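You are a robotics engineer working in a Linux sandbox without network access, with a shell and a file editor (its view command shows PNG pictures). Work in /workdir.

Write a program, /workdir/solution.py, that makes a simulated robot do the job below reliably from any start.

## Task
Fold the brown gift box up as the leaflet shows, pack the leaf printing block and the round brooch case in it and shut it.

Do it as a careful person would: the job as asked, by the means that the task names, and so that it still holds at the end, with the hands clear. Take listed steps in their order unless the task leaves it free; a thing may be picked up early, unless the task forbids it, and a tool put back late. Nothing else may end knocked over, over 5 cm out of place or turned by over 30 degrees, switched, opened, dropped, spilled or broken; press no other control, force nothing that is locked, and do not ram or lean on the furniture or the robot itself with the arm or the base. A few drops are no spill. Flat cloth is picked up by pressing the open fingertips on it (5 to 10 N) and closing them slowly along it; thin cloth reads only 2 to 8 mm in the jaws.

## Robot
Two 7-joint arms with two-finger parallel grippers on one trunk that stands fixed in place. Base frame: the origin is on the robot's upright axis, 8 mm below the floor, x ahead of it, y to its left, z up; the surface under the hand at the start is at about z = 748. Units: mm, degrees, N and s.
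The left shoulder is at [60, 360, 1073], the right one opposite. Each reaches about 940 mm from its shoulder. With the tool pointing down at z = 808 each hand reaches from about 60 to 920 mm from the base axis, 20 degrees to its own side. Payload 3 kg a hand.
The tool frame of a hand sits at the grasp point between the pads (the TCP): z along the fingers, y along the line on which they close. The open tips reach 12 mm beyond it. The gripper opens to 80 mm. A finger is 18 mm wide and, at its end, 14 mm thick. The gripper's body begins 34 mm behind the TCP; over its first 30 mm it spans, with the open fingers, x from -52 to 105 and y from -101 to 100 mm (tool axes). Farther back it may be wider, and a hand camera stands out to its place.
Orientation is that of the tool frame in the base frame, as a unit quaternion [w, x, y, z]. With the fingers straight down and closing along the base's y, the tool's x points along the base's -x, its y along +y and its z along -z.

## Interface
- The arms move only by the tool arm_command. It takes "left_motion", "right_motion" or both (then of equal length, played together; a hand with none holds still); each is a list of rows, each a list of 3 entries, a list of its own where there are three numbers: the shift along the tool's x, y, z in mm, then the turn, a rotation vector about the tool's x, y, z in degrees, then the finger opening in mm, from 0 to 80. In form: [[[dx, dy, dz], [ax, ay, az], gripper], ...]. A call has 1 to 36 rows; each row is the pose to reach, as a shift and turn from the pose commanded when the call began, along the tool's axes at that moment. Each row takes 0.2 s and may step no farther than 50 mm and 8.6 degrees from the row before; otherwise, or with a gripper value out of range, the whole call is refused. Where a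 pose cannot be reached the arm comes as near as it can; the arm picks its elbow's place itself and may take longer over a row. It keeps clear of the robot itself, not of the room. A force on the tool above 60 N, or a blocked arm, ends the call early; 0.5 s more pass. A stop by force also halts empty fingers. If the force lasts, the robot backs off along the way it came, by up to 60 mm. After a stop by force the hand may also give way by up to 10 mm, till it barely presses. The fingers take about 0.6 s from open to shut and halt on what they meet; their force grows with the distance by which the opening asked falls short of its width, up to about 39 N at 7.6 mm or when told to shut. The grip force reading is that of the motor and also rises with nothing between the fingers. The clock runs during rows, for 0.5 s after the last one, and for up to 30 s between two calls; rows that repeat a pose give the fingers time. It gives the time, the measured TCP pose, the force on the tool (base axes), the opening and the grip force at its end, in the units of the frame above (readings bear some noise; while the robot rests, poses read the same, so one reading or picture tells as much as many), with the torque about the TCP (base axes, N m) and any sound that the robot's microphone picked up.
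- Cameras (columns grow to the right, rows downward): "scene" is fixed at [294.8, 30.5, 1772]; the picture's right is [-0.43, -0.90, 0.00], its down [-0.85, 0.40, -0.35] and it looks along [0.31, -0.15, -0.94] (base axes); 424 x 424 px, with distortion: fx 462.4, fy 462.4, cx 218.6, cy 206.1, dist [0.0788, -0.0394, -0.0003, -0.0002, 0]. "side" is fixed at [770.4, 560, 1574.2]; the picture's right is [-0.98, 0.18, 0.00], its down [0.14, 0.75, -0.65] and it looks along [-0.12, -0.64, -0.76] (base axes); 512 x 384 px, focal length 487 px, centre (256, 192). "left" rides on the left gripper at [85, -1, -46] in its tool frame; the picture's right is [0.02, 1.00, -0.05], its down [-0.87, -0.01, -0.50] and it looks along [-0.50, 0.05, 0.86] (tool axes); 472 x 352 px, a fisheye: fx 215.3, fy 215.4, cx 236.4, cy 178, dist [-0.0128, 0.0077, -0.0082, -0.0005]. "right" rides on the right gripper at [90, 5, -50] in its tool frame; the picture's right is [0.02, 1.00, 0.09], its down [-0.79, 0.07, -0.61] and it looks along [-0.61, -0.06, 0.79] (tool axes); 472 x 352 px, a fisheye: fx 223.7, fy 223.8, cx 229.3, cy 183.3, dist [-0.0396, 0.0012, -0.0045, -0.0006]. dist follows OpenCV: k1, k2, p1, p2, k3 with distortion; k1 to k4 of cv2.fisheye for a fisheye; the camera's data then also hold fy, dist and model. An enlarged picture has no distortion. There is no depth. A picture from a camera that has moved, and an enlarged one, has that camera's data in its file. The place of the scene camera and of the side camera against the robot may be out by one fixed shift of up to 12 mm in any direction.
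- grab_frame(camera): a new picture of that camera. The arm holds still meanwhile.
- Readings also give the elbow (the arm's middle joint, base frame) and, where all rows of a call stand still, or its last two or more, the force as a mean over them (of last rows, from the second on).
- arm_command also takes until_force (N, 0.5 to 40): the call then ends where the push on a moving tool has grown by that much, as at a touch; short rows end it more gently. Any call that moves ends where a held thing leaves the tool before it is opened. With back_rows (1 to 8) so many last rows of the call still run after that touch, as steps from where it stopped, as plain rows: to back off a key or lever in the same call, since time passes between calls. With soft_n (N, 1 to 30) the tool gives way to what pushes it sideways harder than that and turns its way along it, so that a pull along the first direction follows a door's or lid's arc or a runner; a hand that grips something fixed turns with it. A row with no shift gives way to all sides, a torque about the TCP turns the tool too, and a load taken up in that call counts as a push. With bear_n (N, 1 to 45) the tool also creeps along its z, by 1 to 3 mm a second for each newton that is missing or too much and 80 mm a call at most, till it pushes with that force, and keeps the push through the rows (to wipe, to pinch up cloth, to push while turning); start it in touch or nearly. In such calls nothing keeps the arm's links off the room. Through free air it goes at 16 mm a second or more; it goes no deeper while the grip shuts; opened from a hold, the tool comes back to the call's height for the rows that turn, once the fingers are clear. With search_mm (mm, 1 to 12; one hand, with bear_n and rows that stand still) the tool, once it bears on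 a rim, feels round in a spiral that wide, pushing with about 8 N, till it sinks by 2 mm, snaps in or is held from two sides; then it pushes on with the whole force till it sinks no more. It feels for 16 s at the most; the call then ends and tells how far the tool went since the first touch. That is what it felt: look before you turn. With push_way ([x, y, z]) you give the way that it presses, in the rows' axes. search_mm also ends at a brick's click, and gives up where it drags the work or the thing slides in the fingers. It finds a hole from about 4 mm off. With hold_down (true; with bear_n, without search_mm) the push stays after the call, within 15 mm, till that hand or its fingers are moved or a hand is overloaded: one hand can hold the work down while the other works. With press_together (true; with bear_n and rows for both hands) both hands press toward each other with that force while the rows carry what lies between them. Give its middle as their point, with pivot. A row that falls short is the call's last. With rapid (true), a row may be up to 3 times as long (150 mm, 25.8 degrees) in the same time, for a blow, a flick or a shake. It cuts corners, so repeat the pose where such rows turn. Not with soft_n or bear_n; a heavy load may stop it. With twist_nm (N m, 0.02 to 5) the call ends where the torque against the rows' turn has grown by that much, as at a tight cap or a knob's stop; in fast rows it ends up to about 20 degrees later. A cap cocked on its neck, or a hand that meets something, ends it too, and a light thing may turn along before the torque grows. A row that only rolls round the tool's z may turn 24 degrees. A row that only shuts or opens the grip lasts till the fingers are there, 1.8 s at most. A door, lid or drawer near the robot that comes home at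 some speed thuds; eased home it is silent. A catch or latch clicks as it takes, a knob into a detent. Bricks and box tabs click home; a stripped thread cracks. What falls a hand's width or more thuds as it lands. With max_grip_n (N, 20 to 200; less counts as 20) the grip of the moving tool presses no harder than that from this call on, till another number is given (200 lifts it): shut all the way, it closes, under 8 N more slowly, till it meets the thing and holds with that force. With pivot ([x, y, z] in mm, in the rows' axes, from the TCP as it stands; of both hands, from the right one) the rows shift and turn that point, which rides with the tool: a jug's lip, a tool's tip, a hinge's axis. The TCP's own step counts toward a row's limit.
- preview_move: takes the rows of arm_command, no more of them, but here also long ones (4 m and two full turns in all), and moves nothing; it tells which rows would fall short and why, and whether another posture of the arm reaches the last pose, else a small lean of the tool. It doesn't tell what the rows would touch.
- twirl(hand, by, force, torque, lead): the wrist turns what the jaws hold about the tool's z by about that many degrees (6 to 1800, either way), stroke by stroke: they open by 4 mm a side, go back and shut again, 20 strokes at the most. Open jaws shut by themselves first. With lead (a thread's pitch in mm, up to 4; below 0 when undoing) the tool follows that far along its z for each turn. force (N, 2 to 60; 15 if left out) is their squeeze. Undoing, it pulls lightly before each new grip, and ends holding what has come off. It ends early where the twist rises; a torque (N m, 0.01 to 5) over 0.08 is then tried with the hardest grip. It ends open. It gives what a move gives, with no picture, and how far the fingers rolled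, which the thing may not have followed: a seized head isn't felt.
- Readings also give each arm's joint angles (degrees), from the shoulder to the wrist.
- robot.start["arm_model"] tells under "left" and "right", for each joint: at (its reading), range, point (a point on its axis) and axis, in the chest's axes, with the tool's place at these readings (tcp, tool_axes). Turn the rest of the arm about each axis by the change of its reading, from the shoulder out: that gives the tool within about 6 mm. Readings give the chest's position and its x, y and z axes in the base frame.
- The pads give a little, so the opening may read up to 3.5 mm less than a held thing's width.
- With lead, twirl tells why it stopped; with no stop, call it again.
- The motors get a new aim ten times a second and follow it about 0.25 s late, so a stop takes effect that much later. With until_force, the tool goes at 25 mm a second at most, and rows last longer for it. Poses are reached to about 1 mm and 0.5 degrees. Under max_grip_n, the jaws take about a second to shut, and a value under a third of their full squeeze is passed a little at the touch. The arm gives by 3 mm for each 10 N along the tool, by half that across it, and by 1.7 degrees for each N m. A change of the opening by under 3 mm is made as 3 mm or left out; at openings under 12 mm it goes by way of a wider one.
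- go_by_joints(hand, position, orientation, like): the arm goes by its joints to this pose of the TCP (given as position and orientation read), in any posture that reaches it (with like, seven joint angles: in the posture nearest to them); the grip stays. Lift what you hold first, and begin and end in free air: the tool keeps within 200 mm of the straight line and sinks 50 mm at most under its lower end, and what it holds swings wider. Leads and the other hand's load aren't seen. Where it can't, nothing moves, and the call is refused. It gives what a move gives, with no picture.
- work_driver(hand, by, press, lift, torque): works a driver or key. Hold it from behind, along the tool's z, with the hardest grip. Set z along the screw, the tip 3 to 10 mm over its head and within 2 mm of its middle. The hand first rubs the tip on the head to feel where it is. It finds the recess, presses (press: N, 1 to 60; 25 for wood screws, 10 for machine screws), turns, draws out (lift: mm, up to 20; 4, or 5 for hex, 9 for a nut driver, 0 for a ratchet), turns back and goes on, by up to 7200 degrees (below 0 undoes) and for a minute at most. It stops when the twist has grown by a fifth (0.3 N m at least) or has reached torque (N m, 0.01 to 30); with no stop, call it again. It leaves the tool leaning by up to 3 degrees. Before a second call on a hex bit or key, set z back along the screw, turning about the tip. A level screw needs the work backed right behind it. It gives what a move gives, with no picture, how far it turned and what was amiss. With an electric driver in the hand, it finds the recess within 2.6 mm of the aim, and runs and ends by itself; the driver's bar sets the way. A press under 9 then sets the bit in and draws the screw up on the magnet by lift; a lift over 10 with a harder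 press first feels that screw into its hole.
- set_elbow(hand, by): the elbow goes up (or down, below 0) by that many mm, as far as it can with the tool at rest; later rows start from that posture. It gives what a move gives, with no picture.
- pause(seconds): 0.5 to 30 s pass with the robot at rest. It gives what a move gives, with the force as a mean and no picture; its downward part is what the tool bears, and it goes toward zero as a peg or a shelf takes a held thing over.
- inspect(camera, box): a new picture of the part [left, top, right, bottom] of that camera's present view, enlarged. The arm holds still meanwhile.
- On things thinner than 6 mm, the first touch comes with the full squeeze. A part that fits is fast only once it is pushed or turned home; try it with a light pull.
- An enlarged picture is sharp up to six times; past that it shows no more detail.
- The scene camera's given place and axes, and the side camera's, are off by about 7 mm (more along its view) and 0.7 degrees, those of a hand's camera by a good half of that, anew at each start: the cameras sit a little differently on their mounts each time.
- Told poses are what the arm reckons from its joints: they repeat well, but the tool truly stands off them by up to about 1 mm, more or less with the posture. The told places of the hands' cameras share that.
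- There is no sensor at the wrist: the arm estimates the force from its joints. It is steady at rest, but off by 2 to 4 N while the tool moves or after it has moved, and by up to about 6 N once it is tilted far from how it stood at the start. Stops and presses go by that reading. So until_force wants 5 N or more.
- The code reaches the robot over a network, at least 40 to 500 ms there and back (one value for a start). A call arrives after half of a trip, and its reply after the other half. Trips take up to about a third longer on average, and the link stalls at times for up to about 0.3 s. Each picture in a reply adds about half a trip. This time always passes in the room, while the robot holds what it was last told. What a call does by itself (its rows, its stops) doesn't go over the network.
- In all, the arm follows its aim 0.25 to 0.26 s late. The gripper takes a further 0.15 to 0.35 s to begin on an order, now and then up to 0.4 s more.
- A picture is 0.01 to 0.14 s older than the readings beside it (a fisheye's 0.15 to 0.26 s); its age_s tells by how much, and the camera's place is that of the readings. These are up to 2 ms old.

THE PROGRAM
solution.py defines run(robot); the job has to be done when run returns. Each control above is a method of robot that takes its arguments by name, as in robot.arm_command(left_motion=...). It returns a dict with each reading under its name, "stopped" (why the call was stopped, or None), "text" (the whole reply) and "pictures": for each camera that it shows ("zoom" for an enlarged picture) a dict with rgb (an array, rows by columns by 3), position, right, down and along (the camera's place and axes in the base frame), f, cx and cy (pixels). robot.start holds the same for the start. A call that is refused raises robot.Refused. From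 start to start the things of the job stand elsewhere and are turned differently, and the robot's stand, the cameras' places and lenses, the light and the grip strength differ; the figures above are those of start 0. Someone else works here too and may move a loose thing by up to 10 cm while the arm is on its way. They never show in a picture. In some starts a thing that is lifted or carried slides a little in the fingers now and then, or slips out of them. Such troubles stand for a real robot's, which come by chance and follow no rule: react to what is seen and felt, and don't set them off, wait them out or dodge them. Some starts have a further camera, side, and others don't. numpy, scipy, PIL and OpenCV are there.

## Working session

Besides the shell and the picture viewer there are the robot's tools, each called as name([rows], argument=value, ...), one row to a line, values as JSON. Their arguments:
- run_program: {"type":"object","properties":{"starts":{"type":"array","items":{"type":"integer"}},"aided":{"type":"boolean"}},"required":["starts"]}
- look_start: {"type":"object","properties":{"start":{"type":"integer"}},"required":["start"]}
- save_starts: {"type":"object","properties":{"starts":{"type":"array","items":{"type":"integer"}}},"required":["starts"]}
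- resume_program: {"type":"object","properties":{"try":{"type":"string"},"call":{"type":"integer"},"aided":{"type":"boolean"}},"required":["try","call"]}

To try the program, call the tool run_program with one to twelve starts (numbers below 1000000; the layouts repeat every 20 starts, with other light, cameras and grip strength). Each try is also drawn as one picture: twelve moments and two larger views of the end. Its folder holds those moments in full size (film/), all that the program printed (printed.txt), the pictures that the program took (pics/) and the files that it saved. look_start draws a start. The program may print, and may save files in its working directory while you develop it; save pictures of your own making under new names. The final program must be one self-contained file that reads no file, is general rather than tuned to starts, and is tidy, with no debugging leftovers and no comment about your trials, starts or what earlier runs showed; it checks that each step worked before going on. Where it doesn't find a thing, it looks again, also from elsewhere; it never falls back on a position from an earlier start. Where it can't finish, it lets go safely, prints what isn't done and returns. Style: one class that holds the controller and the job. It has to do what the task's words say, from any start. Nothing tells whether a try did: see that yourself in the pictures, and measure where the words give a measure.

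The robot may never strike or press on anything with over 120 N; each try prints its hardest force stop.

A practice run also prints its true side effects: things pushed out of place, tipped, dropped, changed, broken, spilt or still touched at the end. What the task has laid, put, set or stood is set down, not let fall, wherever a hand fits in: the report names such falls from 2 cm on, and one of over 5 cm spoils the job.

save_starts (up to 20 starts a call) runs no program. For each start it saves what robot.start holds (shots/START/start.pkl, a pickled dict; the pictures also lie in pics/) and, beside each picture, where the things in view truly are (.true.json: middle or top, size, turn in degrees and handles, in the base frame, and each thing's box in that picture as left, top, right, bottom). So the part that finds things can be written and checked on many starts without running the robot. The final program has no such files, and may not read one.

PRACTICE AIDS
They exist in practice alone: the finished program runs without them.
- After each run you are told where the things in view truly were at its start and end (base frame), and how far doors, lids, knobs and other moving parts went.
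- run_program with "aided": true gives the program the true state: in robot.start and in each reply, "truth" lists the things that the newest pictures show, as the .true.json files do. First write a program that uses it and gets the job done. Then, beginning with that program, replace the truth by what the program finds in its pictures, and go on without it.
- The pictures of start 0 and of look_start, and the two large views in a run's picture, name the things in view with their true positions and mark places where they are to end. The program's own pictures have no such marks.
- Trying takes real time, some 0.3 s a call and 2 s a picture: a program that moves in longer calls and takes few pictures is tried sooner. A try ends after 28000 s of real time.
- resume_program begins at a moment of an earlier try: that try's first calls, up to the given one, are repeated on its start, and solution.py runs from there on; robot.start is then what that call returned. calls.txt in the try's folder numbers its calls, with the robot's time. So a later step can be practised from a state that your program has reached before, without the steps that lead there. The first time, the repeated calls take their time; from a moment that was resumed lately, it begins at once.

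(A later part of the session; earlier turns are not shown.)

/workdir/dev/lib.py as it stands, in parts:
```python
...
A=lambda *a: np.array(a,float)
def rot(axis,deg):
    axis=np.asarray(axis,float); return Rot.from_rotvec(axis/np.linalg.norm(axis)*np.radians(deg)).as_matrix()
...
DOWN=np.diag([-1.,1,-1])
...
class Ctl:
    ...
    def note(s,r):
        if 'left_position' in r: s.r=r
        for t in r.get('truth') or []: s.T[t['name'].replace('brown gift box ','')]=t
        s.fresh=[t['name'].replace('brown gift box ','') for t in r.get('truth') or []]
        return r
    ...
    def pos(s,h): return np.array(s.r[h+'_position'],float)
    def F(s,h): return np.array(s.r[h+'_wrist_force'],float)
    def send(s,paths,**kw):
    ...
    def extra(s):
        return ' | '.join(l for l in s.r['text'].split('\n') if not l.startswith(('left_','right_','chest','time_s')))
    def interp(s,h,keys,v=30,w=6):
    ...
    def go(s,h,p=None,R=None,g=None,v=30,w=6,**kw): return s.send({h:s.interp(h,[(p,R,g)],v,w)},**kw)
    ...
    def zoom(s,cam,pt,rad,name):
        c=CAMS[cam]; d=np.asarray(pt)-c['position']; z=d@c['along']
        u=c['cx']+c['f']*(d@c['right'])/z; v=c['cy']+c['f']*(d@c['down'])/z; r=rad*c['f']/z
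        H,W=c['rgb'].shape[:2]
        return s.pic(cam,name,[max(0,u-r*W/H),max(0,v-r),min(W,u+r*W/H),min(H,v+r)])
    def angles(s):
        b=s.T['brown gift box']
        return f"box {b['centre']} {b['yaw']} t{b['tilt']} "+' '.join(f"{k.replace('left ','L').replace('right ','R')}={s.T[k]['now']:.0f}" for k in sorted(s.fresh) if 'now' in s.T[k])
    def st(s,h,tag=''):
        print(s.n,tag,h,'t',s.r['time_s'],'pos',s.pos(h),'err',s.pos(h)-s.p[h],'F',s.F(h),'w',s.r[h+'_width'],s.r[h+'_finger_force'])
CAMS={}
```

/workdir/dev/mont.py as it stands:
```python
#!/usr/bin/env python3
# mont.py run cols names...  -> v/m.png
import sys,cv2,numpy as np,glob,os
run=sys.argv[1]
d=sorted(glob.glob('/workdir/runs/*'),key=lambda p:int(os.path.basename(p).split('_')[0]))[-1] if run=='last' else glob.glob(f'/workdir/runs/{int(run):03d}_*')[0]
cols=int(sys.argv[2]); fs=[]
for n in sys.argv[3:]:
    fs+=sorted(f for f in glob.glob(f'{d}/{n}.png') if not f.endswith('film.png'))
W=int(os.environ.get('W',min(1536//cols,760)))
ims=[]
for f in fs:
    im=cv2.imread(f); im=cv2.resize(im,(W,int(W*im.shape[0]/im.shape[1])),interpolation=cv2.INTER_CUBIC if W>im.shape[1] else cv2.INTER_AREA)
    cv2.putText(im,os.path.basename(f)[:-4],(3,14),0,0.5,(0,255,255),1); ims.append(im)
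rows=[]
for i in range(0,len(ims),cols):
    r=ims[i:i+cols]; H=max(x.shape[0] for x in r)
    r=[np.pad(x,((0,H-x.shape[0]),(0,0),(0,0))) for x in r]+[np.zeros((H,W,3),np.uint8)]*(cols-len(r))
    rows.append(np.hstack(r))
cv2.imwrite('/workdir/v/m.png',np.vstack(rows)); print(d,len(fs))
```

View /workdir/v/m.png

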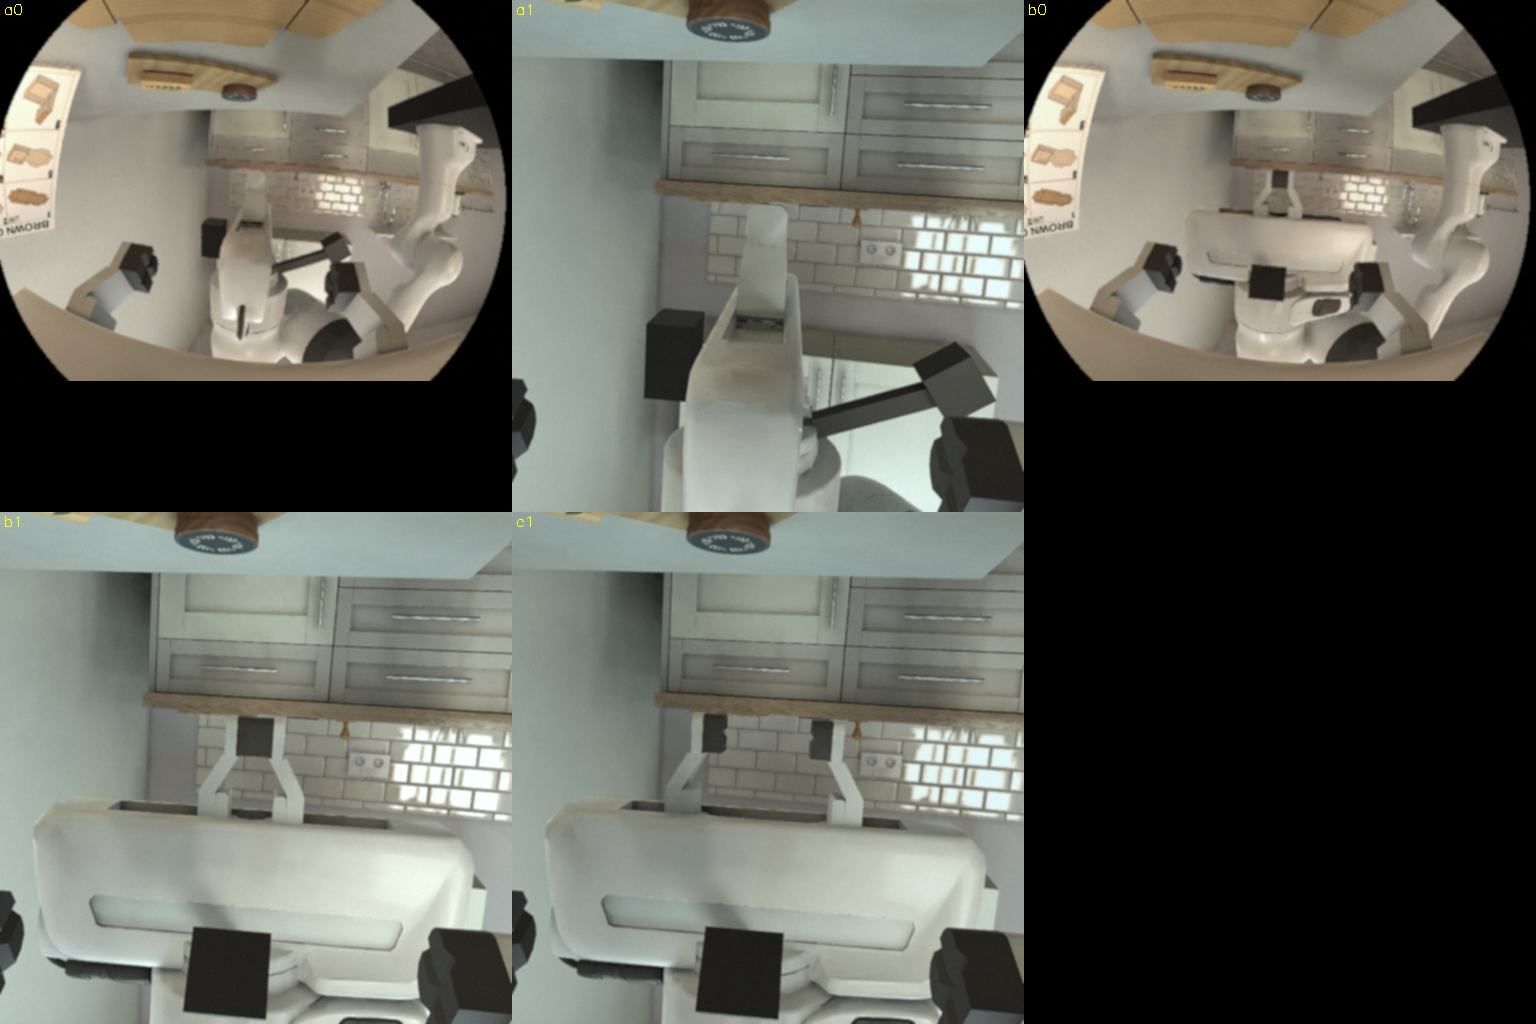

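```bash
cd /workdir; cat >> dev/lib.py <<'EOF'
def boxframe(c):
    b=c.T['brown gift box']; Rb=rot(Z,b['yaw']-180); o=A(b['centre'][0],b['centre'][1],b['foot_top_z'][0])
    return o,Rb
EOF
cat > dev/e2.py <<'EOF'
def run(robot):
    c=Ctl(robot); CAMS.update(robot.start['pictures'])
    o,Rb=boxframe(c); B=lambda *p: o+Rb@A(*p)
    Rr=Rb@rot(X,25)@rot(Z,90)@DOWN
    c.go('right',B(0,-100,60),Rr,60)
    c.go('right',B(0,-100,25),Rr,60)
    c.go('right',B(0,-100,5),Rr,60,v=2,until_force=8); c.st('right','touch')
    c.go('right',c.p['right']-A(0,0,5),v=2); c.st('right','press')
    Rl=Rb@DOWN
    c.go('left',B(-145,30,120),Rl,0)
    c.go('left',B(-145,30,20),Rl,0); c.st('left')
    for z in (14,13,12,11,10,9,12):
        c.go('left',B(-145,30,z),v=2); c.st('left',z)
    for x in (-137,-136,-135,-134,-133):
        c.go('left',B(x,30,12),v=2); c.st('left',x)
    print(c.angles())
    r=49.5-1.5
    for a in (5,10,20,30,40):
        c.go('left',B(-76.5-8.5-r*np.cos(np.radians(a)),30,12+r*np.sin(np.radians(a))),v=2); c.st('left',a); print(c.angles())
    c.zoom('side',B(0,0,0),200,'a')
    c.go('left',B(-160,30,50)); print(c.angles())
    c.note(robot.pause(seconds=5)); print(c.angles())
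    c.zoom('side',B(0,0,0),200,'b')
EOF
cat dev/lib.py dev/e2.py > solution.py
```

```text
(no output)
```

run_program(starts=[0], aided=true)

```text
start 0: the program ran to its end; ended at 40 s after 27 calls; force stops 0; side effects: gift box back is still touched; picture: runs/005_start0/film.png
truly, at the start (base frame, mm): brown gift box middle [540.0, -99.0, 749.0], turned 165.0 degrees; leaf printing block middle [658.0, 158.0, 769.0], turned -32.0 degrees; brown gift box inside top [540.0, -100.0, 751.0], turned 165.0 degrees; round brooch case middle [561.0, 231.0, 768.0], turned 146.0 degrees; brown gift box left lid wing middle [572.0, -326.0, 749.0], turned to 0.0 degrees (shut 90.0, open 0.0); brown gift box left back ear middle [609.0, -228.0, 749.0], turned to 0.0 degrees (shut 90.0, open 0.0); brown gift box lid middle [485.0, -298.0, 749.0], turned to 0.0 degrees (shut 90.0, open 0.0); brown gift box back wall middle [512.0, -201.0, 749.0], turned to -0.0 degrees (shut 90.0, open 0.0); brown gift box lid flap middle [459.0, -391.0, 749.0], turned to 0.0 degrees (shut 90.0, open 0.0); brown gift box left side middle [638.0, -126.0, 749.0], turned to -0.0 degrees (shut 90.0, open 0.0); goods board middle [618.0, 183.0, 754.0], turned -122.0 degrees; brown gift box right lid wing middle [396.0, -277.0, 749.0], turned to 0.0 degrees (shut 90.0, open 0.0); brown gift box right back ear middle [415.0, -174.0, 749.0], turned to 0.0 degrees (shut 90.0, open 0.0); brown gift box left front ear middle [666.0, -22.0, 749.0], turned to -0.0 degrees (shut 90.0, open 0.0); brown gift box right side middle [443.0, -72.0, 749.0], turned to -0.0 degrees (shut 90.0, open 0.0); brown gift box inner wall middle [583.0, 57.0, 749.0], turned to 0.0 degrees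 (shut 90.0, open 0.0)
truly, at the end (base frame, mm): brown gift box middle [541.0, -99.0, 749.0], turned 164.0 degrees; leaf printing block middle [658.0, 158.0, 769.0], turned -32.0 degrees; brown gift box inside top [540.0, -101.0, 751.0], turned 164.0 degrees; round brooch case middle [561.0, 231.0, 768.0], turned 146.0 degrees; brown gift box back wall middle [512.0, -201.0, 749.0], turned to -0.0 degrees (shut 90.0, open 0.0); brown gift box right side middle [443.0, -72.0, 750.0], turned to 1.1 degrees (shut 90.0, open 0.0); brown gift box left back ear middle [610.0, -228.0, 750.0], turned to 0.7 degrees (shut 90.0, open 0.0); brown gift box right back ear middle [415.0, -174.0, 750.0], turned to 0.7 degrees (shut 90.0, open 0.0); brown gift box lid middle [485.0, -299.0, 749.0], turned to 0.0 degrees (shut 90.0, open 0.0); brown gift box right front ear middle [472.0, 32.0, 750.0], turned to -0.0 degrees (shut 90.0, open 0.0); brown gift box left side middle [638.0, -126.0, 749.0], turned to 0.0 degrees (shut 90.0, open 0.0); brown gift box left lid wing middle [572.0, -326.0, 749.0], turned to 0.0 degrees (shut 90.0, open 0.0); brown gift box right lid wing middle [397.0, -277.0, 749.0], turned to 0.0 degrees (shut 90.0, open 0.0); brown gift box front wall middle [569.0, 3.0, 749.0], turned to -0.0 degrees (shut 90.0, open 0.0); brown gift box wall top middle [577.0, 30.0, 749.0], turned to -0.0 degrees (shut 90.0, open 0.0); brown gift box lid flap middle [459.0, -392.0, 749.0], turned to -0.0 degrees (shut 90.0, open 0.0)
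truly, parts that move: brown gift box left lid wing turns from 90 (shut) to 0 (open) degrees: 0 at the start, 0 to 0 on the way, 0 at the end; brown gift box left back ear turns from 90 (shut) to 0 (open) degrees: 0 at the start, 0 to 0.7 on the way, 0.7 at the end; brown gift box lid turns from 90 (shut) to 0 (open) degrees: 0 at the start, 0 to 0 on the way, 0 at the end; brown gift box back wall turns from 90 (shut) to 0 (open) degrees: -0 at the start, -0 to -0 on the way, -0 at the end; brown gift box lid flap turns from 90 (shut) to 0 (open) degrees: 0 at the start, 0 to 0 on the way, -0 at the end; brown gift box left side turns from 90 (shut) to 0 (open) degrees: -0 at the start, -0 to -0 on the way, 0 at the end; brown gift box right lid wing turns from 90 (shut) to 0 (open) degrees: 0 at the start, 0 to 0 on the way, 0 at the end; brown gift box right back ear turns from 90 (shut) to 0 (open) degrees: 0 at the start, 0 to 0.7 on the way, 0.7 at the end
s [418.7 -35.2 760.6] err [0.4 0.1 0.6] F [-0.3  0.   1.3] w 0.0 27.3
  >> 18 left joints allow a turn about the tool's z of: [280.0, -130.0]
18 -133 left t 24.9 pos [418.7 -35.2 760.6] err [-0.6  0.4  0.6] F [-3.2  1.8  3.6] w 0.0 27.7
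box [540.0, -99.0, 749.0] 165.0 t0 back wall=-0 front wall=0 inner wall=-0 Lback ear=0 Llid wing=0 Lside=0 lid=0 Rback ear=0 Rfront ear=0 Rlid wing=0 Rside=0 wall top=-0
  >> 19 left joints allow a turn about the tool's z of: [280.0, -130.0]
19 5 left t 26.2 pos [419.2 -35.6 764.2] err [-0.3  0.   0. ] F [-2.7  1.  -0.3] w 0.0 27.3
box [541.0, -99.0, 749.0] 164.0 t0 back wall=-0 front wall=-0 inner wall=-0 Lback ear=1 Llid wing=0 Lside=0 lid=0 Rback ear=1 Rfront ear=-0 Rlid wing=0 Rside=1 wall top=-0
  >> 20 left joints allow a turn about the tool's z of: [280.0, -130.0]
20 10 left t 27.5 pos [420.  -35.8 768.6] err [-0.  -0.   0.3] F [-0.4 -0.1  0.3] w 0.0 28.6
box [541.0, -99.0, 749.0] 164.0 t0 back wall=-0 front wall=-0 inner wall=-0 Lback ear=1 Llid wing=0 Lside=0 lid=0 Rback ear=1 Rfront ear=-0 Rlid wing=0 Rside=1 wall top=-0
  >> 21 left joints allow a turn about the tool's z of: [280.0, -130.0]
21 20 left t 29.2 pos [422.1 -36.7 776.3] err [ 0.  -0.4 -0.1] F [-0.4 -0.9 -0.4] w 0.0 27.8
box [541.0, -99.0, 749.0] 164.0 t0 back wall=-0 front wall=-0 inner wall=-0 Lback ear=1 Llid wing=0 Lside=0 lid=0 Rback ear=1 Rfront ear=-0 Rlid wing=0 Rside=1 wall top=-0
  >> 22 left joints allow a turn about the tool's z of: [280.0, -130.0]
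22 30 left t 30.9 pos [425.5 -37.8 784.5] err [-0.  -0.5  0.5] F [0.  0.3 0.5] w 0.0 27.8
box [541.0, -99.0, 749.0] 164.0 t0 back wall=-0 front wall=-0 inner wall=-0 Lback ear=1 Llid wing=0 Lside=0 lid=0 Rback ear=1 Rfront ear=-0 Rlid wing=0 Rside=1 wall top=-0
  >> 23 left joints allow a turn about the tool's z of: [280.0, -130.0]
23 40 left t 32.6 pos [430.4 -39.2 791. ] err [ 0.3 -0.7  0.1] F [-0.8  0.1 -0.1] w 0.0 27.3
box [541.0, -99.0, 749.0] 164.0 t0 back wall=-0 front wall=-0 inner wall=-0 Lback ear=1 Llid wing=0 Lside=0 lid=0 Rback ear=1 Rfront ear=-0 Rlid wing=0 Rside=1 wall top=-0
  >> 25 left joints allow a turn about the tool's z of: [290.0, -130.0]
box [541.0, -99.0, 749.0] 164.0 t0 back wall=-0 front wall=-0 Lback ear=1 Llid wing=0 Lside=0 lid=0 lid flap=-0 Rback ear=1 Rfront ear=-0 Rlid wing=0 Rside=1 wall top=-0
box [541.0, -99.0, 749.0] 164.0 t0 back wall=-0 front wall=-0 Lback ear=1 Llid wing=0 Lside=0 lid=0 lid flap=-0 Rback ear=1 Rfront ear=-0 Rlid wing=0 Rside=1 wall top=-0
```

```bash
cd /workdir; cat > dev/last.sh <<'EOF'
#!/bin/bash
ls -d /workdir/runs/* | sort -t/ -k4 -n | tail -1
EOF
chmod +x dev/last.sh; cat $(dev/last.sh)/printed.txt; dev/mont.py last 2 '*'
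```

```text
  >> 1 right joints allow a turn about the tool's z of: [240.0, -190.0]
  >> 2 right joints allow a turn about the tool's z of: [250.0, -190.0]
  >> 3 right joints allow a turn about the tool's z of: [250.0, -190.0] | stopped in row 7 (right hand): the force on the tool changed by as much as was asked; the commanded pose now lies on the row's line, as far along as the tool got
3 touch right t 6.5 pos [ 514.2 -195.4  766.4] err [0. 0. 0.] F [-2.9  0.   1.1] w 60.0 0.1
  >> 4 right joints allow a turn about the tool's z of: [250.0, -190.0]
4 press right t 7.8 pos [ 514.2 -195.4  766.1] err [0.  0.  4.7] F [-5.1  0.7 13.9] w 60.0 0.2
  >> 5 left joints allow a turn about the tool's z of: [280.0, -80.0]
  >> 6 left joints allow a turn about the tool's z of: [290.0, -130.0]
6  left t 13.0 pos [408.  -32.9 767.9] err [ 0.3 -0.4 -0.1] F [0.3 0.5 1. ] w 0.0 27.2
  >> 7 left joints allow a turn about the tool's z of: [290.0, -130.0]
7 14 left t 14.3 pos [407.4 -32.5 762.4] err [-0.3 -0.   0.4] F [ 0.6 -1.   0.8] w 0.0 27.5
  >> 8 left joints allow a turn about the tool's z of: [290.0, -130.0]
8 13 left t 15.2 pos [407.3 -32.4 761.5] err [-0.4  0.1  0.5] F [0.4 0.1 1.1] w 0.0 27.8
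  >> 9 left joints allow a turn about the tool's z of: [290.0, -130.0]
9 12 left t 16.1 pos [408.1 -32.8 760.5] err [ 0.4 -0.3  0.5] F [ 1.  -0.1  2.9] w 0.0 27.9
  >> 10 left joints allow a turn about the tool's z of: [290.0, -130.0]
10 11 left t 17.0 pos [408.1 -32.8 760.5] err [ 0.4 -0.3  1.5] F [0.9 0.2 4.7] w 0.0 28.1
  >> 11 left joints allow a turn about the tool's z of: [290.0, -130.0]
11 10 left t 17.9 pos [408.1 -32.8 760.5] err [ 0.4 -0.3  2.5] F [0.2 1.  7.2] w 0.0 27.6
  >> 12 left joints allow a turn about the tool's z of: [290.0, -130.0]
12 9 left t 18.8 pos [408.1 -32.8 760.5] err [ 0.4 -0.3  3.5] F [-0.4  1.7 10. ] w 0.0 27.9
  >> 13 left joints allow a turn about the tool's z of: [290.0, -130.0]
13 12 left t 19.9 pos [408.1 -32.8 760.5] err [ 0.4 -0.3  0.5] F [1.  0.1 5. ] w 0.0 28.4
  >> 14 left joints allow a turn about the tool's z of: [280.0, -130.0]
14 -137 left t 21.4 pos [415.4 -34.8 760.7] err [-0.  -0.2  0.7] F [-2.2  1.3  3.4] w 0.0 27.7
  >> 15 left joints allow a turn about the tool's z of: [280.0, -130.0]
15 -136 left t 22.3 pos [415.5 -34.9 760.7] err [-0.9 -0.1  0.7] F [-3.6  2.1  4.5] w 0.0 27.8
  >> 16 left joints allow a turn about the tool's z of: [280.0, -130.0]
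16 -135 left t 23.2 pos [416.9 -34.9 760.5] err [-0.5  0.2  0.5] F [-2.5  1.1  4.2] w 0.0 27.9
  >> 17 left joints allow a turn about the tool's z of: [280.0, -130.0]
17 -134 left t 24.1 pos [418.7 -35.2 760.6] err [0.4 0.1 0.6] F [-0.3  0.   1.3] w 0.0 27.3
  >> 18 left joints allow a turn about the tool's z of: [280.0, -130.0]
18 -133 left t 24.9 pos [418.7 -35.2 760.6] err [-0.6  0.4  0.6] F [-3.2  1.8  3.6] w 0.0 27.7
box [540.0, -99.0, 749.0] 165.0 t0 back wall=-0 front wall=0 inner wall=-0 Lback ear=0 Llid wing=0 Lside=0 lid=0 Rback ear=0 Rfront ear=0 Rlid wing=0 Rside=0 wall top=-0
  >> 19 left joints allow a turn about the tool's z of: [280.0, -130.0]
19 5 left t 26.2 pos [419.2 -35.6 764.2] err [-0.3  0.   0. ] F [-2.7  1.  -0.3] w 0.0 27.3
box [541.0, -99.0, 749.0] 164.0 t0 back wall=-0 front wall=-0 inner wall=-0 Lback ear=1 Llid wing=0 Lside=0 lid=0 Rback ear=1 Rfront ear=-0 Rlid wing=0 Rside=1 wall top=-0
  >> 20 left joints allow a turn about the tool's z of: [280.0, -130.0]
20 10 left t 27.5 pos [420.  -35.8 768.6] err [-0.  -0.   0.3] F [-0.4 -0.1  0.3] w 0.0 28.6
box [541.0, -99.0, 749.0] 164.0 t0 back wall=-0 front wall=-0 inner wall=-0 Lback ear=1 Llid wing=0 Lside=0 lid=0 Rback ear=1 Rfront ear=-0 Rlid wing=0 Rside=1 wall top=-0
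  >> 21 left joints allow a turn about the tool's z of: [280.0, -130.0]
21 20 left t 29.2 pos [422.1 -36.7 776.3] err [ 0.  -0.4 -0.1] F [-0.4 -0.9 -0.4] w 0.0 27.8
box [541.0, -99.0, 749.0] 164.0 t0 back wall=-0 front wall=-0 inner wall=-0 Lback ear=1 Llid wing=0 Lside=0 lid=0 Rback ear=1 Rfront ear=-0 Rlid wing=0 Rside=1 wall top=-0
  >> 22 left joints allow a turn about the tool's z of: [280.0, -130.0]
22 30 left t 30.9 pos [425.5 -37.8 784.5] err [-0.  -0.5  0.5] F [0.  0.3 0.5] w 0.0 27.8
box [541.0, -99.0, 749.0] 164.0 t0 back wall=-0 front wall=-0 inner wall=-0 Lback ear=1 Llid wing=0 Lside=0 lid=0 Rback ear=1 Rfront ear=-0 Rlid wing=0 Rside=1 wall top=-0
  >> 23 left joints allow a turn about the tool's z of: [280.0, -130.0]
23 40 left t 32.6 pos [430.4 -39.2 791. ] err [ 0.3 -0.7  0.1] F [-0.8  0.1 -0.1] w 0.0 27.3
box [541.0, -99.0, 749.0] 164.0 t0 back wall=-0 front wall=-0 inner wall=-0 Lback ear=1 Llid wing=0 Lside=0 lid=0 Rback ear=1 Rfront ear=-0 Rlid wing=0 Rside=1 wall top=-0
  >> 25 left joints allow a turn about the tool's z of: [290.0, -130.0]
box [541.0, -99.0, 749.0] 164.0 t0 back wall=-0 front wall=-0 Lback ear=1 Llid wing=0 Lside=0 lid=0 lid flap=-0 Rback ear=1 Rfront ear=-0 Rlid wing=0 Rside=1 wall top=-0
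box [541.0, -99.0, 749.0] 164.0 t0 back wall=-0 front wall=-0 Lback ear=1 Llid wing=0 Lside=0 lid=0 lid flap=-0 Rback ear=1 Rfront ear=-0 Rlid wing=0 Rside=1 wall top=-0
/workdir/runs/005_start0 2
```

View /workdir/v/m.png

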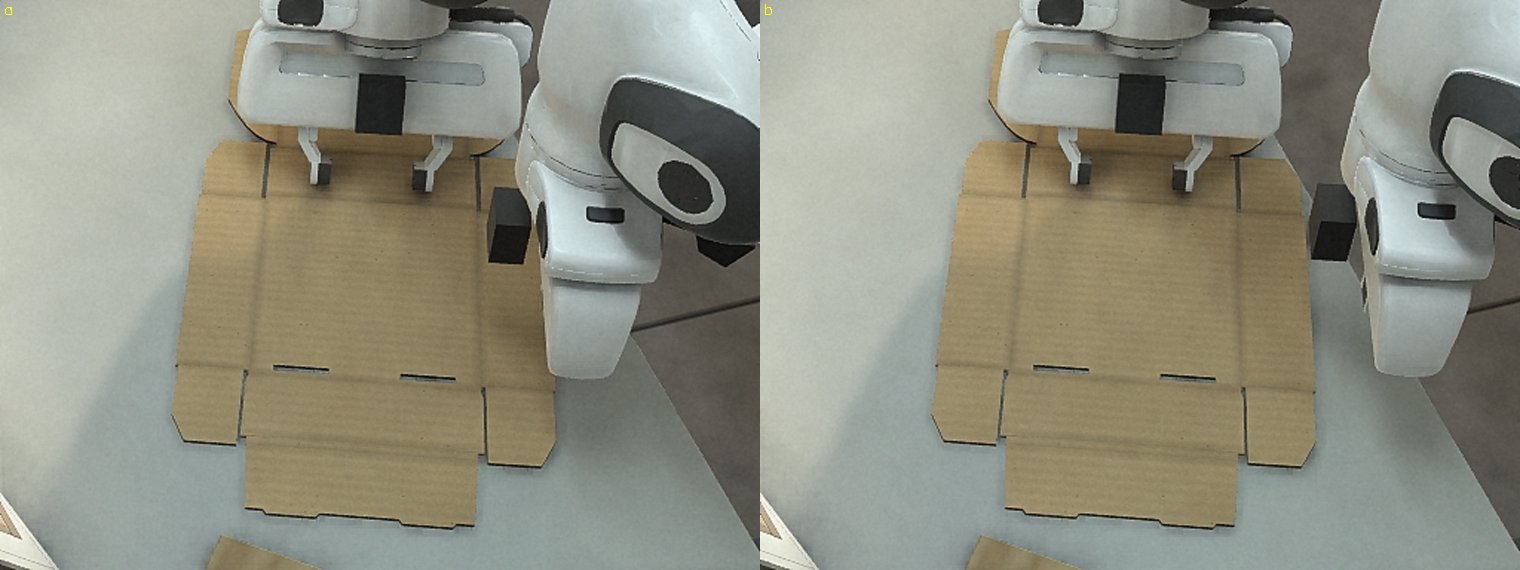

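```bash
cd /workdir; sed -i "s/l.startswith(('left_','right_','chest','time_s'))/l.startswith(('left_','right_','chest','time_s','left joints','right joints')) and 'as much as was asked' not in l/" dev/lib.py
cat >> dev/lib.py <<'EOF'
def now(c,k): return c.T[k]['now'] if k in c.fresh else None
def bx(c): b=c.T['brown gift box']; return (b['centre'],b['yaw'],b['tilt'])
EOF
cat > dev/e2.py <<'EOF'
def run(robot):
    c=Ctl(robot); CAMS.update(robot.start['pictures'])
    def B(*p):
        o,Rb=boxframe(c); o[2]=748.5; return o+Rb@A(*p)
    o,Rb=boxframe(c)
    Rr=Rb@rot(Y,20)@DOWN
    c.go('right',B(62,0,80),Rr,80)
    c.go('right',B(62,0,25),Rr,80)
    c.go('right',B(62,0,5),Rr,80,v=2,until_force=8); c.st('right','touch')
    c.go('right',c.p['right']-A(0,0,11),v=2); c.st('right','press')
    c.go('left',B(-150,0,120),Rb@DOWN,0)
    for name,Rl,g,off,dz in (('xface',DOWN,0,-9,12),('xface_lean_out',rot(Y,-4)@DOWN,0,-10,12.6),('xface_lean_in',rot(Y,5)@DOWN,0,-8,12.7),('pad',rot(Y,-3)@rot(Z,-90)@DOWN,80,39,14.8)):
        Rl=Rb@Rl
        c.go('left',B(-132+off,0,60),Rl,g)
        c.go('left',B(-132+off,0,dz+3),v=10)
        c.go('left',B(-132+off,0,dz-4),v=1,until_force=5); z=c.pos('left')[2]-748.5; print(name,'z',z)
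        c.go('left',B(-132+off,0,z+.5),v=1)
        c.go('left',B(-120+off,0,z+.5),v=1,until_force=7); c.st('left','edge'); print(Rb.T@(c.pos('left')-B(0,0,0)))
        p0=c.pos('left')
        r=49.5
        for a in (0,5,10,20):
            c.go('left',p0+Rb@A(2.0+r-r*np.cos(np.radians(a)),0,r*np.sin(np.radians(a))),v=1); print(a,Rb.T@c.F('left'),now(c,'right side'),bx(c))
        c.zoom('side',B(-50,0,0),150,name)
        c.go('left',c.p['left']+Rb@A(-15,0,0)); print(now(c,'right side'))
        c.go('left',c.p['left']+Rb@A(0,0,40))
        if (now(c,'right side') or 0)>5: break
EOF
cat dev/lib.py dev/e2.py > solution.py
```

```text
(no output)
```

run_program(starts=[0], aided=true)

```text
start 0: the program ran to its end; ended at 83 s after 53 calls; force stops 0; side effects: gift box is still touched; picture: runs/006_start0/film.png
truly, at the start (base frame, mm): brown gift box middle [540.0, -99.0, 749.0], turned 165.0 degrees; leaf printing block middle [658.0, 158.0, 769.0], turned -32.0 degrees; brown gift box inside top [540.0, -100.0, 751.0], turned 165.0 degrees; round brooch case middle [561.0, 231.0, 768.0], turned 146.0 degrees; brown gift box left lid wing middle [572.0, -326.0, 749.0], turned to 0.0 degrees (shut 90.0, open 0.0); brown gift box left back ear middle [609.0, -228.0, 749.0], turned to 0.0 degrees (shut 90.0, open 0.0); brown gift box lid middle [485.0, -298.0, 749.0], turned to 0.0 degrees (shut 90.0, open 0.0); brown gift box back wall middle [512.0, -201.0, 749.0], turned to -0.0 degrees (shut 90.0, open 0.0); brown gift box lid flap middle [459.0, -391.0, 749.0], turned to 0.0 degrees (shut 90.0, open 0.0); brown gift box left side middle [638.0, -126.0, 749.0], turned to -0.0 degrees (shut 90.0, open 0.0); goods board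 middle [618.0, 183.0, 754.0], turned -122.0 degrees; brown gift box right lid wing middle [396.0, -277.0, 749.0], turned to 0.0 degrees (shut 90.0, open 0.0); brown gift box right back ear middle [415.0, -174.0, 749.0], turned to 0.0 degrees (shut 90.0, open 0.0); brown gift box left front ear middle [666.0, -22.0, 749.0], turned to -0.0 degrees (shut 90.0, open 0.0); brown gift box right side middle [443.0, -72.0, 749.0], turned to -0.0 degrees (shut 90.0, open 0.0); brown gift box inner wall middle [583.0, 57.0, 749.0], turned to 0.0 degrees (shut 90.0, open 0.0)
truly, at the end (base frame, mm): brown gift box middle [564.0, -106.0, 749.0], turned 163.0 degrees; leaf printing block middle [658.0, 158.0, 769.0], turned -32.0 degrees; brown gift box inside top [564.0, -108.0, 751.0], turned 163.0 degrees; round brooch case middle [561.0, 231.0, 768.0], turned 146.0 degrees; brown gift box left side middle [661.0, -136.0, 749.0], turned to 0.1 degrees (shut 90.0, open 0.0); brown gift box front wall middle [596.0, -5.0, 749.0], turned to 0.0 degrees (shut 90.0, open 0.0); brown gift box back wall middle [533.0, -208.0, 749.0], turned to -0.0 degrees (shut 90.0, open 0.0); brown gift box right side middle [468.0, -76.0, 749.0], turned to 0.0 degrees (shut 90.0, open 0.0); brown gift box left front ear middle [693.0, -34.0, 749.0], turned to 0.0 degrees (shut 90.0, open 0.0); brown gift box left back ear middle [629.0, -237.0, 749.0], turned to 0.0 degrees (shut 90.0, open 0.0); brown gift box wall top middle [604.0, 22.0, 749.0], turned to -0.0 degrees (shut 90.0, open 0.0); brown gift box right back ear middle [437.0, -177.0, 749.0], turned to 0.0 degrees (shut 90.0, open 0.0); brown gift box right front ear middle [500.0, 27.0, 749.0], turned to 0.0 degrees (shut 90.0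, open 0.0); brown gift box inner wall middle [613.0, 48.0, 749.0], turned to -0.0 degrees (shut 90.0, open 0.0); brown gift box lid middle [503.0, -304.0, 749.0], turned to 0.0 degrees (shut 90.0, open 0.0); brown gift box left lid wing middle [589.0, -334.0, 749.0], turned to 0.0 degrees (shut 90.0, open 0.0)
truly, parts that move: brown gift box left lid wing turns from 90 (shut) to 0 (open) degrees: 0 at the start, 0 to 0 on the way, 0 at the end; brown gift box left back ear turns from 90 (shut) to 0 (open) degrees: 0 at the start, 0 to 0 on the way, 0 at the end; brown gift box lid turns from 90 (shut) to 0 (open) degrees: 0 at the start, 0 to 0 on the way, 0 at the end; brown gift box back wall turns from 90 (shut) to 0 (open) degrees: -0 at the start, -0 to -0 on the way, -0 at the end; brown gift box lid flap turns from 90 (shut) to 0 (open) degrees: 0 at the start, 0 to 0 on the way, 0 at the end; brown gift box left side turns from 90 (shut) to 0 (open) degrees: -0 at the start, -0 to 0.1 on the way, 0.1 at the end; brown gift box right lid wing turns from 90 (shut) to 0 (open) degrees: 0 at the start, 0 to 0 on the way, 0 at the end; brown gift box right back ear turns from 90 (shut) to 0 (open) degrees: 0 at the start, 0 to 0 on the way, 0 at the end
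.0, 749.0], 163.0, 0)
5 [ 0.3 -0.3 -1.3] 0.0 ([563.0, -106.0, 749.0], 163.0, 0)
10 [ 0.4  0.4 -0.5] 0.0 ([563.0, -106.0, 749.0], 163.0, 0)
20 [-0.5 -0.9 -0.7] 0.0 ([564.0, -106.0, 749.0], 163.0, 0)
0.0
!! 42 left None [-46.5  12.1   7.7] 81.59596308610503 left hand out of reach, approached as far as the arm can: row 3 (row 3: the arm would meet the other arm; short by 5.0 mm and 8.0 degrees)
  >> 42 left hand out of reach, approached as far as the arm can: row 3 (row 3: the arm would meet the other arm; short by 5.0 mm and 8.0 degrees)
!! 43 left None [-46.5  12.2  49.8] 0.11217658332336491 left hand out of reach, approached as far as the arm can: row 1 (row 1: the arm would meet the other arm; short by 10.0 mm and 0.0 degrees)
  >> 43 left hand out of reach, approached as far as the arm can: row 1 (row 1: the arm would meet the other arm; short by 10.0 mm and 0.0 degrees)
  >> 44 left hand out of reach, approached as far as the arm can: row 4 (row 4: the arm would meet the other arm; short by 4.0 mm and 0.0 degrees)
pad z 67.70000000000005
!! 45 left None [-34.1   9.   -0.5] 0.0 left hand out of reach, approached as far as the arm can: row 4 (row 4: the arm would meet the other arm; short by 4.0 mm and 0.0 degrees)
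  >> 45 left hand out of reach, approached as far as the arm can: row 4 (row 4: the arm would meet the other arm; short by 4.0 mm and 0.0 degrees)
  >> 46 left hand out of reach, approached as far as the arm can: row 4 (row 4: the arm would meet the other arm; short by 4.0 mm and 0.0 degrees)
46 edge left t 75.2 pos [428.6 -66.6 816.1] err [0. 0. 0.] F [-0.9 -0.2  1. ] w 80.0 0.1
[-141.     3.    67.6]
0 [-0.8 -0.4  1. ] 0.0 ([564.0, -106.0, 749.0], 163.0, 0)
  >> 48 left hand out of reach, approached as far as the arm can: row 4 (row 4: the arm would meet the other arm; short by 4.0 mm and 0.0 degrees)
5 [-0.7 -0.5  0.7] 0.0 ([564.0, -106.0, 749.0], 163.0, 0)
  >> 49 left hand out of reach, approached as far as the arm can: row 4 (row 4: the arm would meet the other arm; short by 4.0 mm and 0.0 degrees)
10 [-0.8 -0.3  1. ] 0.0 ([564.0, -106.0, 749.0], 163.0, 0)
!! 50 left None [ -4.8   1.3 -16.9] 0.0 left hand out of reach, approached as far as the arm can: row 4 (row 4: the arm would meet the other arm; short by 4.0 mm and 0.0 degrees)
  >> 50 left hand out of reach, approached as far as the arm can: row 4 (row 4: the arm would meet the other arm; short by 4.0 mm and 0.0 degrees)
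20 [-1.  -0.3  1.1] 0.0 ([564.0, -106.0, 749.0], 163.0, 0)
0.0
```

```bash
cd /workdir; head -28 $(dev/last.sh)/printed.txt | cut -c1-200; W=600 dev/mont.py last 2 'xface' 'film/05*'
```

```text
3 touch right t 5.6 pos [ 600.5 -115.3  766.1] err [0. 0. 0.] F [-0.2  0.4  0.1] w 80.0 0.0
4 press right t 7.5 pos [ 600.9 -114.8  765.7] err [ 0.4  0.5 10.6] F [-8.1 -2.9 25.1] w 80.0 0.1
xface z 12.299999999999955
10 edge left t 20.4 pos [417.1 -65.2 760.9] err [-0.3 -0.6 -0.4] F [-3.3  1.3  0.8] w 0.0 30.3
[-133.3   -0.7   12.4]
0 [-3.5  0.6  2.4] -0.0 ([548.0, -100.0, 749.0], 165.0, 0)
5 [-0.6  0.6 -0.4] 0.6 ([549.0, -100.0, 749.0], 164.0, 0)
10 [-0.9 -0.  -0.5] 0.6 ([548.0, -100.0, 749.0], 164.0, 0)
20 [-0.5 -0.1  0.4] 0.6 ([548.0, -100.0, 749.0], 164.0, 0)
0.6
xface_lean_out z 12.700000000000045
22 edge left t 38.3 pos [423.5 -64.4 761.1] err [ 0.5 -0.2 -0.6] F [-0.4  0.3  1. ] w 0.0 30.4
[-134.8    2.8   12.6]
0 [0.6 0.2 0.2] 0.1 ([555.0, -103.0, 749.0], 164.0, 0)
5 [0.2 0.3 0.3] 0.2 ([556.0, -103.0, 749.0], 164.0, 0)
10 [-0.  -0.7 -0.9] 0.2 ([556.0, -103.0, 749.0], 164.0, 0)
20 [ 1.1  0.1 -0.5] 0.2 ([556.0, -103.0, 749.0], 164.0, 0)
0.2
xface_lean_in z 13.0
34 edge left t 56.8 pos [433.6 -67.8 762.2] err [ 0.6 -0.1  0.2] F [-1.  -0.3 -0.2] w 0.0 30.3
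[-132.9    3.9   13.7]
0 [-0.7  0.  -0.1] -0.0 ([563.0, -106.0, 749.0], 163.0, 0)
5 [ 0.3 -0.3 -1.3] 0.0 ([563.0, -106.0, 749.0], 163.0, 0)
10 [ 0.4  0.4 -0.5] 0.0 ([563.0, -106.0, 749.0], 163.0, 0)
20 [-0.5 -0.9 -0.7] 0.0 ([564.0, -106.0, 749.0], 163.0, 0)
0.0
!! 42 left None [-46.5  12.1   7.7] 81.59596308610503 left hand out of reach, approached as far as the arm can: row 3 (row 3: the arm would meet the other arm; short by 5.0 mm and 8.0 degrees)
  >> 42 left hand out of reach, approached as far as the arm can: row 3 (row 3: the arm would meet the other arm; short by 5.0 mm and 8.0 degrees)
/workdir/runs/006_start0 2
```

View /workdir/v/m.png

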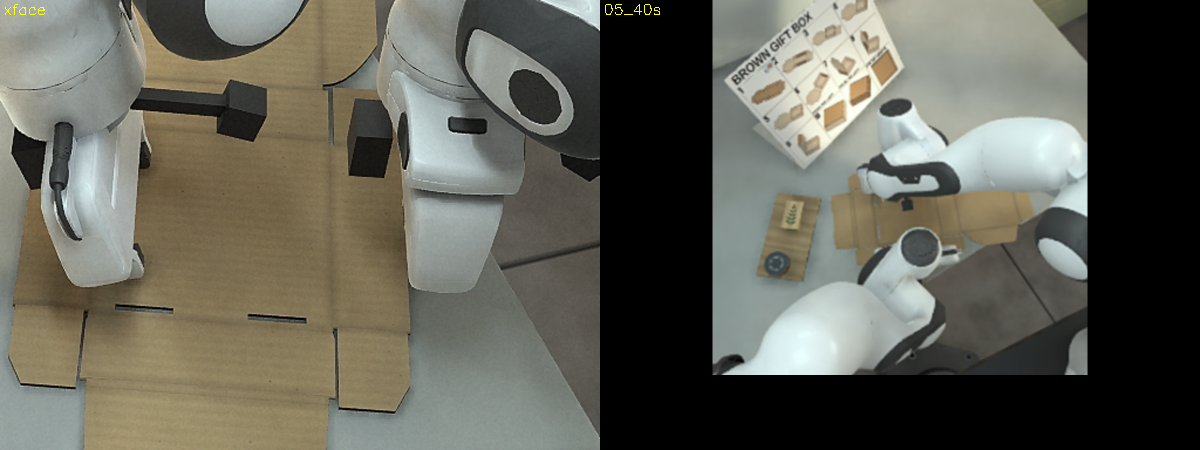

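```bash
cd /workdir; cat > dev/e2.py <<'EOF'
def run(robot):
    c=Ctl(robot); CAMS.update(robot.start['pictures'])
    def B(*p):
        o,Rb=boxframe(c); o[2]=748.5; return o+Rb@A(*p)
    o,Rb=boxframe(c)
    Rr=Rb@DOWN
    c.go('right',B(62,0,80),Rr,80)
    c.go('right',B(62,0,17),Rr,80)
    c.send({'right':[(c.p['right'],Rr,80)]*8},bear_n=35,hold_down=True); c.st('right','press')
    c.go('left',B(-150,0,120),Rb@DOWN,0); c.st('right','press')
    for name,Rl,g,off,dz in (('xface',DOWN,0,-9,12),('xface_lean_out',rot(Y,-4)@DOWN,0,-10,12.6),('xface_lean_in',rot(Y,5)@DOWN,0,-8,12.7)):
        Rl=Rb@Rl
        c.go('left',B(-132+off,0,60),Rl,g)
        c.go('left',B(-132+off,0,dz+3),v=10)
        c.go('left',B(-132+off,0,dz-4),v=1,until_force=5); z=c.pos('left')[2]-748.5; print(name,'z',z)
        c.go('left',B(-132+off,0,z+.2),v=1)
        c.go('left',B(-120+off,0,z+.2),v=1,until_force=7); c.st('left','edge'); print(Rb.T@(c.pos('left')-B(0,0,0)))
        p0=c.pos('left')
        r=49.5
        for a in (0,5,10,20):
            c.go('left',p0+Rb@A(2.0+r-r*np.cos(np.radians(a)),0,r*np.sin(np.radians(a))),v=1); print(a,Rb.T@c.F('left'),Rb.T@c.F('right'),c.pos('right'),now(c,'right side'),bx(c))
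        c.go('left',c.p['left']+Rb@A(-15,0,0)); print(now(c,'right side'))
        c.go('left',c.p['left']+Rb@A(0,0,40))
        if (now(c,'right side') or 0)>5: break
EOF
cat dev/lib.py dev/e2.py > solution.py
```

```text
(no output)
```

run_program(starts=[0], aided=true)

```text
start 0: the program ran to its end; ended at 54 s after 37 calls; force stops 0; side effects: gift box is still touched; picture: runs/007_start0/film.png
truly, at the start (base frame, mm): brown gift box middle [540.0, -99.0, 749.0], turned 165.0 degrees; leaf printing block middle [658.0, 158.0, 769.0], turned -32.0 degrees; brown gift box inside top [540.0, -100.0, 751.0], turned 165.0 degrees; round brooch case middle [561.0, 231.0, 768.0], turned 146.0 degrees; brown gift box left lid wing middle [572.0, -326.0, 749.0], turned to 0.0 degrees (shut 90.0, open 0.0); brown gift box left back ear middle [609.0, -228.0, 749.0], turned to 0.0 degrees (shut 90.0, open 0.0); brown gift box lid middle [485.0, -298.0, 749.0], turned to 0.0 degrees (shut 90.0, open 0.0); brown gift box back wall middle [512.0, -201.0, 749.0], turned to -0.0 degrees (shut 90.0, open 0.0); brown gift box lid flap middle [459.0, -391.0, 749.0], turned to 0.0 degrees (shut 90.0, open 0.0); brown gift box left side middle [638.0, -126.0, 749.0], turned to -0.0 degrees (shut 90.0, open 0.0); goods board middle [618.0, 183.0, 754.0], turned -122.0 degrees; brown gift box right lid wing middle [396.0, -277.0, 749.0], turned to 0.0 degrees (shut 90.0, open 0.0); brown gift box right back ear middle [415.0, -174.0, 749.0], turned to 0.0 degrees (shut 90.0, open 0.0); brown gift box left front ear middle [666.0, -22.0, 749.0], turned to -0.0 degrees (shut 90.0, open 0.0); brown gift box right side middle [443.0, -72.0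, 749.0], turned to -0.0 degrees (shut 90.0, open 0.0); brown gift box inner wall middle [583.0, 57.0, 749.0], turned to 0.0 degrees (shut 90.0, open 0.0)
truly, at the end (base frame, mm): brown gift box middle [544.0, -98.0, 749.0], turned 165.0 degrees; leaf printing block middle [658.0, 158.0, 769.0], turned -32.0 degrees; brown gift box inside top [543.0, -99.0, 751.0], turned 165.0 degrees; round brooch case middle [561.0, 231.0, 768.0], turned 146.0 degrees; brown gift box left side middle [641.0, -124.0, 749.0], turned to 0.0 degrees (shut 90.0, open 0.0); brown gift box left back ear middle [613.0, -226.0, 749.0], turned to 0.0 degrees (shut 90.0, open 0.0); brown gift box left front ear middle [670.0, -20.0, 749.0], turned to 0.0 degrees (shut 90.0, open 0.0); brown gift box front wall middle [572.0, 5.0, 749.0], turned to 0.0 degrees (shut 90.0, open 0.0); brown gift box back wall middle [516.0, -200.0, 749.0], turned to 0.0 degrees (shut 90.0, open 0.0); brown gift box wall top middle [579.0, 32.0, 749.0], turned to -0.0 degrees (shut 90.0, open 0.0); brown gift box right side middle [446.0, -71.0, 749.0], turned to -0.0 degrees (shut 90.0, open 0.0); brown gift box inner wall middle [586.0, 58.0, 749.0], turned to -0.0 degrees (shut 90.0, open 0.0); brown gift box right back ear middle [419.0, -173.0, 749.0], turned to 0.0 degrees (shut 90.0, open 0.0); brown gift box right front ear middle [475.0, 33.0, 749.0], turned to -0.0 degrees (shut 90.0, open 0.0); brown gift box left lid wing middle [576.0, -324.0, 749.0], turned to 0.0 degrees (shut 90.0, open 0.0); brown gift box lid middle [489.0, -298.0, 749.0], turned to -0.0 degrees (shut 90.0, open 0.0)
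truly, parts that move: brown gift box left lid wing turns from 90 (shut) to 0 (open) degrees: 0 at the start, 0 to 0 on the way, 0 at the end; brown gift box left back ear turns from 90 (shut) to 0 (open) degrees: 0 at the start, 0 to 0 on the way, 0 at the end; brown gift box lid turns from 90 (shut) to 0 (open) degrees: 0 at the start, 0 to 0 on the way, -0 at the end; brown gift box back wall turns from 90 (shut) to 0 (open) degrees: -0 at the start, -0 to -0 on the way, 0 at the end; brown gift box lid flap turns from 90 (shut) to 0 (open) degrees: 0 at the start, 0 to 0 on the way, 0 at the end; brown gift box left side turns from 90 (shut) to 0 (open) degrees: -0 at the start, -0 to -0 on the way, 0 at the end; brown gift box right lid wing turns from 90 (shut) to 0 (open) degrees: 0 at the start, 0 to 0 on the way, 0 at the end; brown gift box right back ear turns from 90 (shut) to 0 (open) degrees: 0 at the start, 0 to 0 on the way, 0 at the end
 763.1] -0.0 ([543.0, -98.0, 749.0], 165.0, 0)
-0.0
!! 27 left None [-6.9 42.7 86.6] 6.016062577850266 left hand out of reach, approached as far as the arm can: row 2 (row 2: the arm would meet the other arm; short by 23.0 mm and 1.0 degrees)
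  >> 27 left hand out of reach, approached as far as the arm can: row 2 (row 2: the arm would meet the other arm; short by 23.0 mm and 1.0 degrees)
!! 28 left None [ -7.9  42.5 130.1] 0.0 left hand out of reach, approached as far as the arm can: row 1 (row 1: the arm would meet the other arm; short by 9.0 mm and 0.0 degrees)
  >> 28 left hand out of reach, approached as far as the arm can: row 1 (row 1: the arm would meet the other arm; short by 9.0 mm and 0.0 degrees)
  >> 29 left hand out of reach, approached as far as the arm can: row 4 (row 4: the arm would meet the other arm; short by 3.0 mm and 0.0 degrees)
xface_lean_in z 144.39999999999998
!! 30 left None [-7.  35.2 -0.1] 0.0 left hand out of reach, approached as far as the arm can: row 4 (row 4: the arm would meet the other arm; short by 4.0 mm and 0.0 degrees)
  >> 30 left hand out of reach, approached as far as the arm can: row 4 (row 4: the arm would meet the other arm; short by 4.0 mm and 0.0 degrees)
  >> 31 left hand out of reach, approached as far as the arm can: row 3 (row 3: the arm would meet the other arm; short by 3.0 mm and 0.0 degrees)
31 edge left t 46.1 pos [400.4 -19.7 893. ] err [0. 0. 0.] F [ 0.2 -0.4 -0.1] w 0.0 30.1
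[-159.    38.5  144.5]
0 [ 0.3 -0.1 -0.1] [-5.3 -3.2 33.6] [ 603.6 -113.   763.2] -0.0 ([544.0, -98.0, 749.0], 165.0, 0)
  >> 33 left hand out of reach, approached as far as the arm can: row 4 (row 4: the arm would meet the other arm; short by 3.0 mm and 0.0 degrees)
5 [ 0.4 -0.2 -0.1] [-5.  -3.2 33.6] [ 603.7 -112.9  763.2] -0.0 ([544.0, -98.0, 749.0], 165.0, 0)
  >> 34 left hand out of reach, approached as far as the arm can: row 4 (row 4: the arm would meet the other arm; short by 3.0 mm and 0.0 degrees)
10 [ 0.4 -0.3  0.1] [-5.2 -3.  33.6] [ 603.7 -112.9  763.2] -0.0 ([544.0, -98.0, 749.0], 165.0, 0)
!! 35 left None [ -4.8   1.3 -17. ] 0.0 left hand out of reach, approached as far as the arm can: row 4 (row 4: the arm would meet the other arm; short by 4.0 mm and 0.0 degrees)
  >> 35 left hand out of reach, approached as far as the arm can: row 4 (row 4: the arm would meet the other arm; short by 4.0 mm and 0.0 degrees)
20 [ 0.2  0.1 -0.1] [-5.1 -2.9 33.6] [ 603.7 -112.9  763.2] -0.0 ([544.0, -98.0, 749.0], 165.0, 0)
-0.0
```

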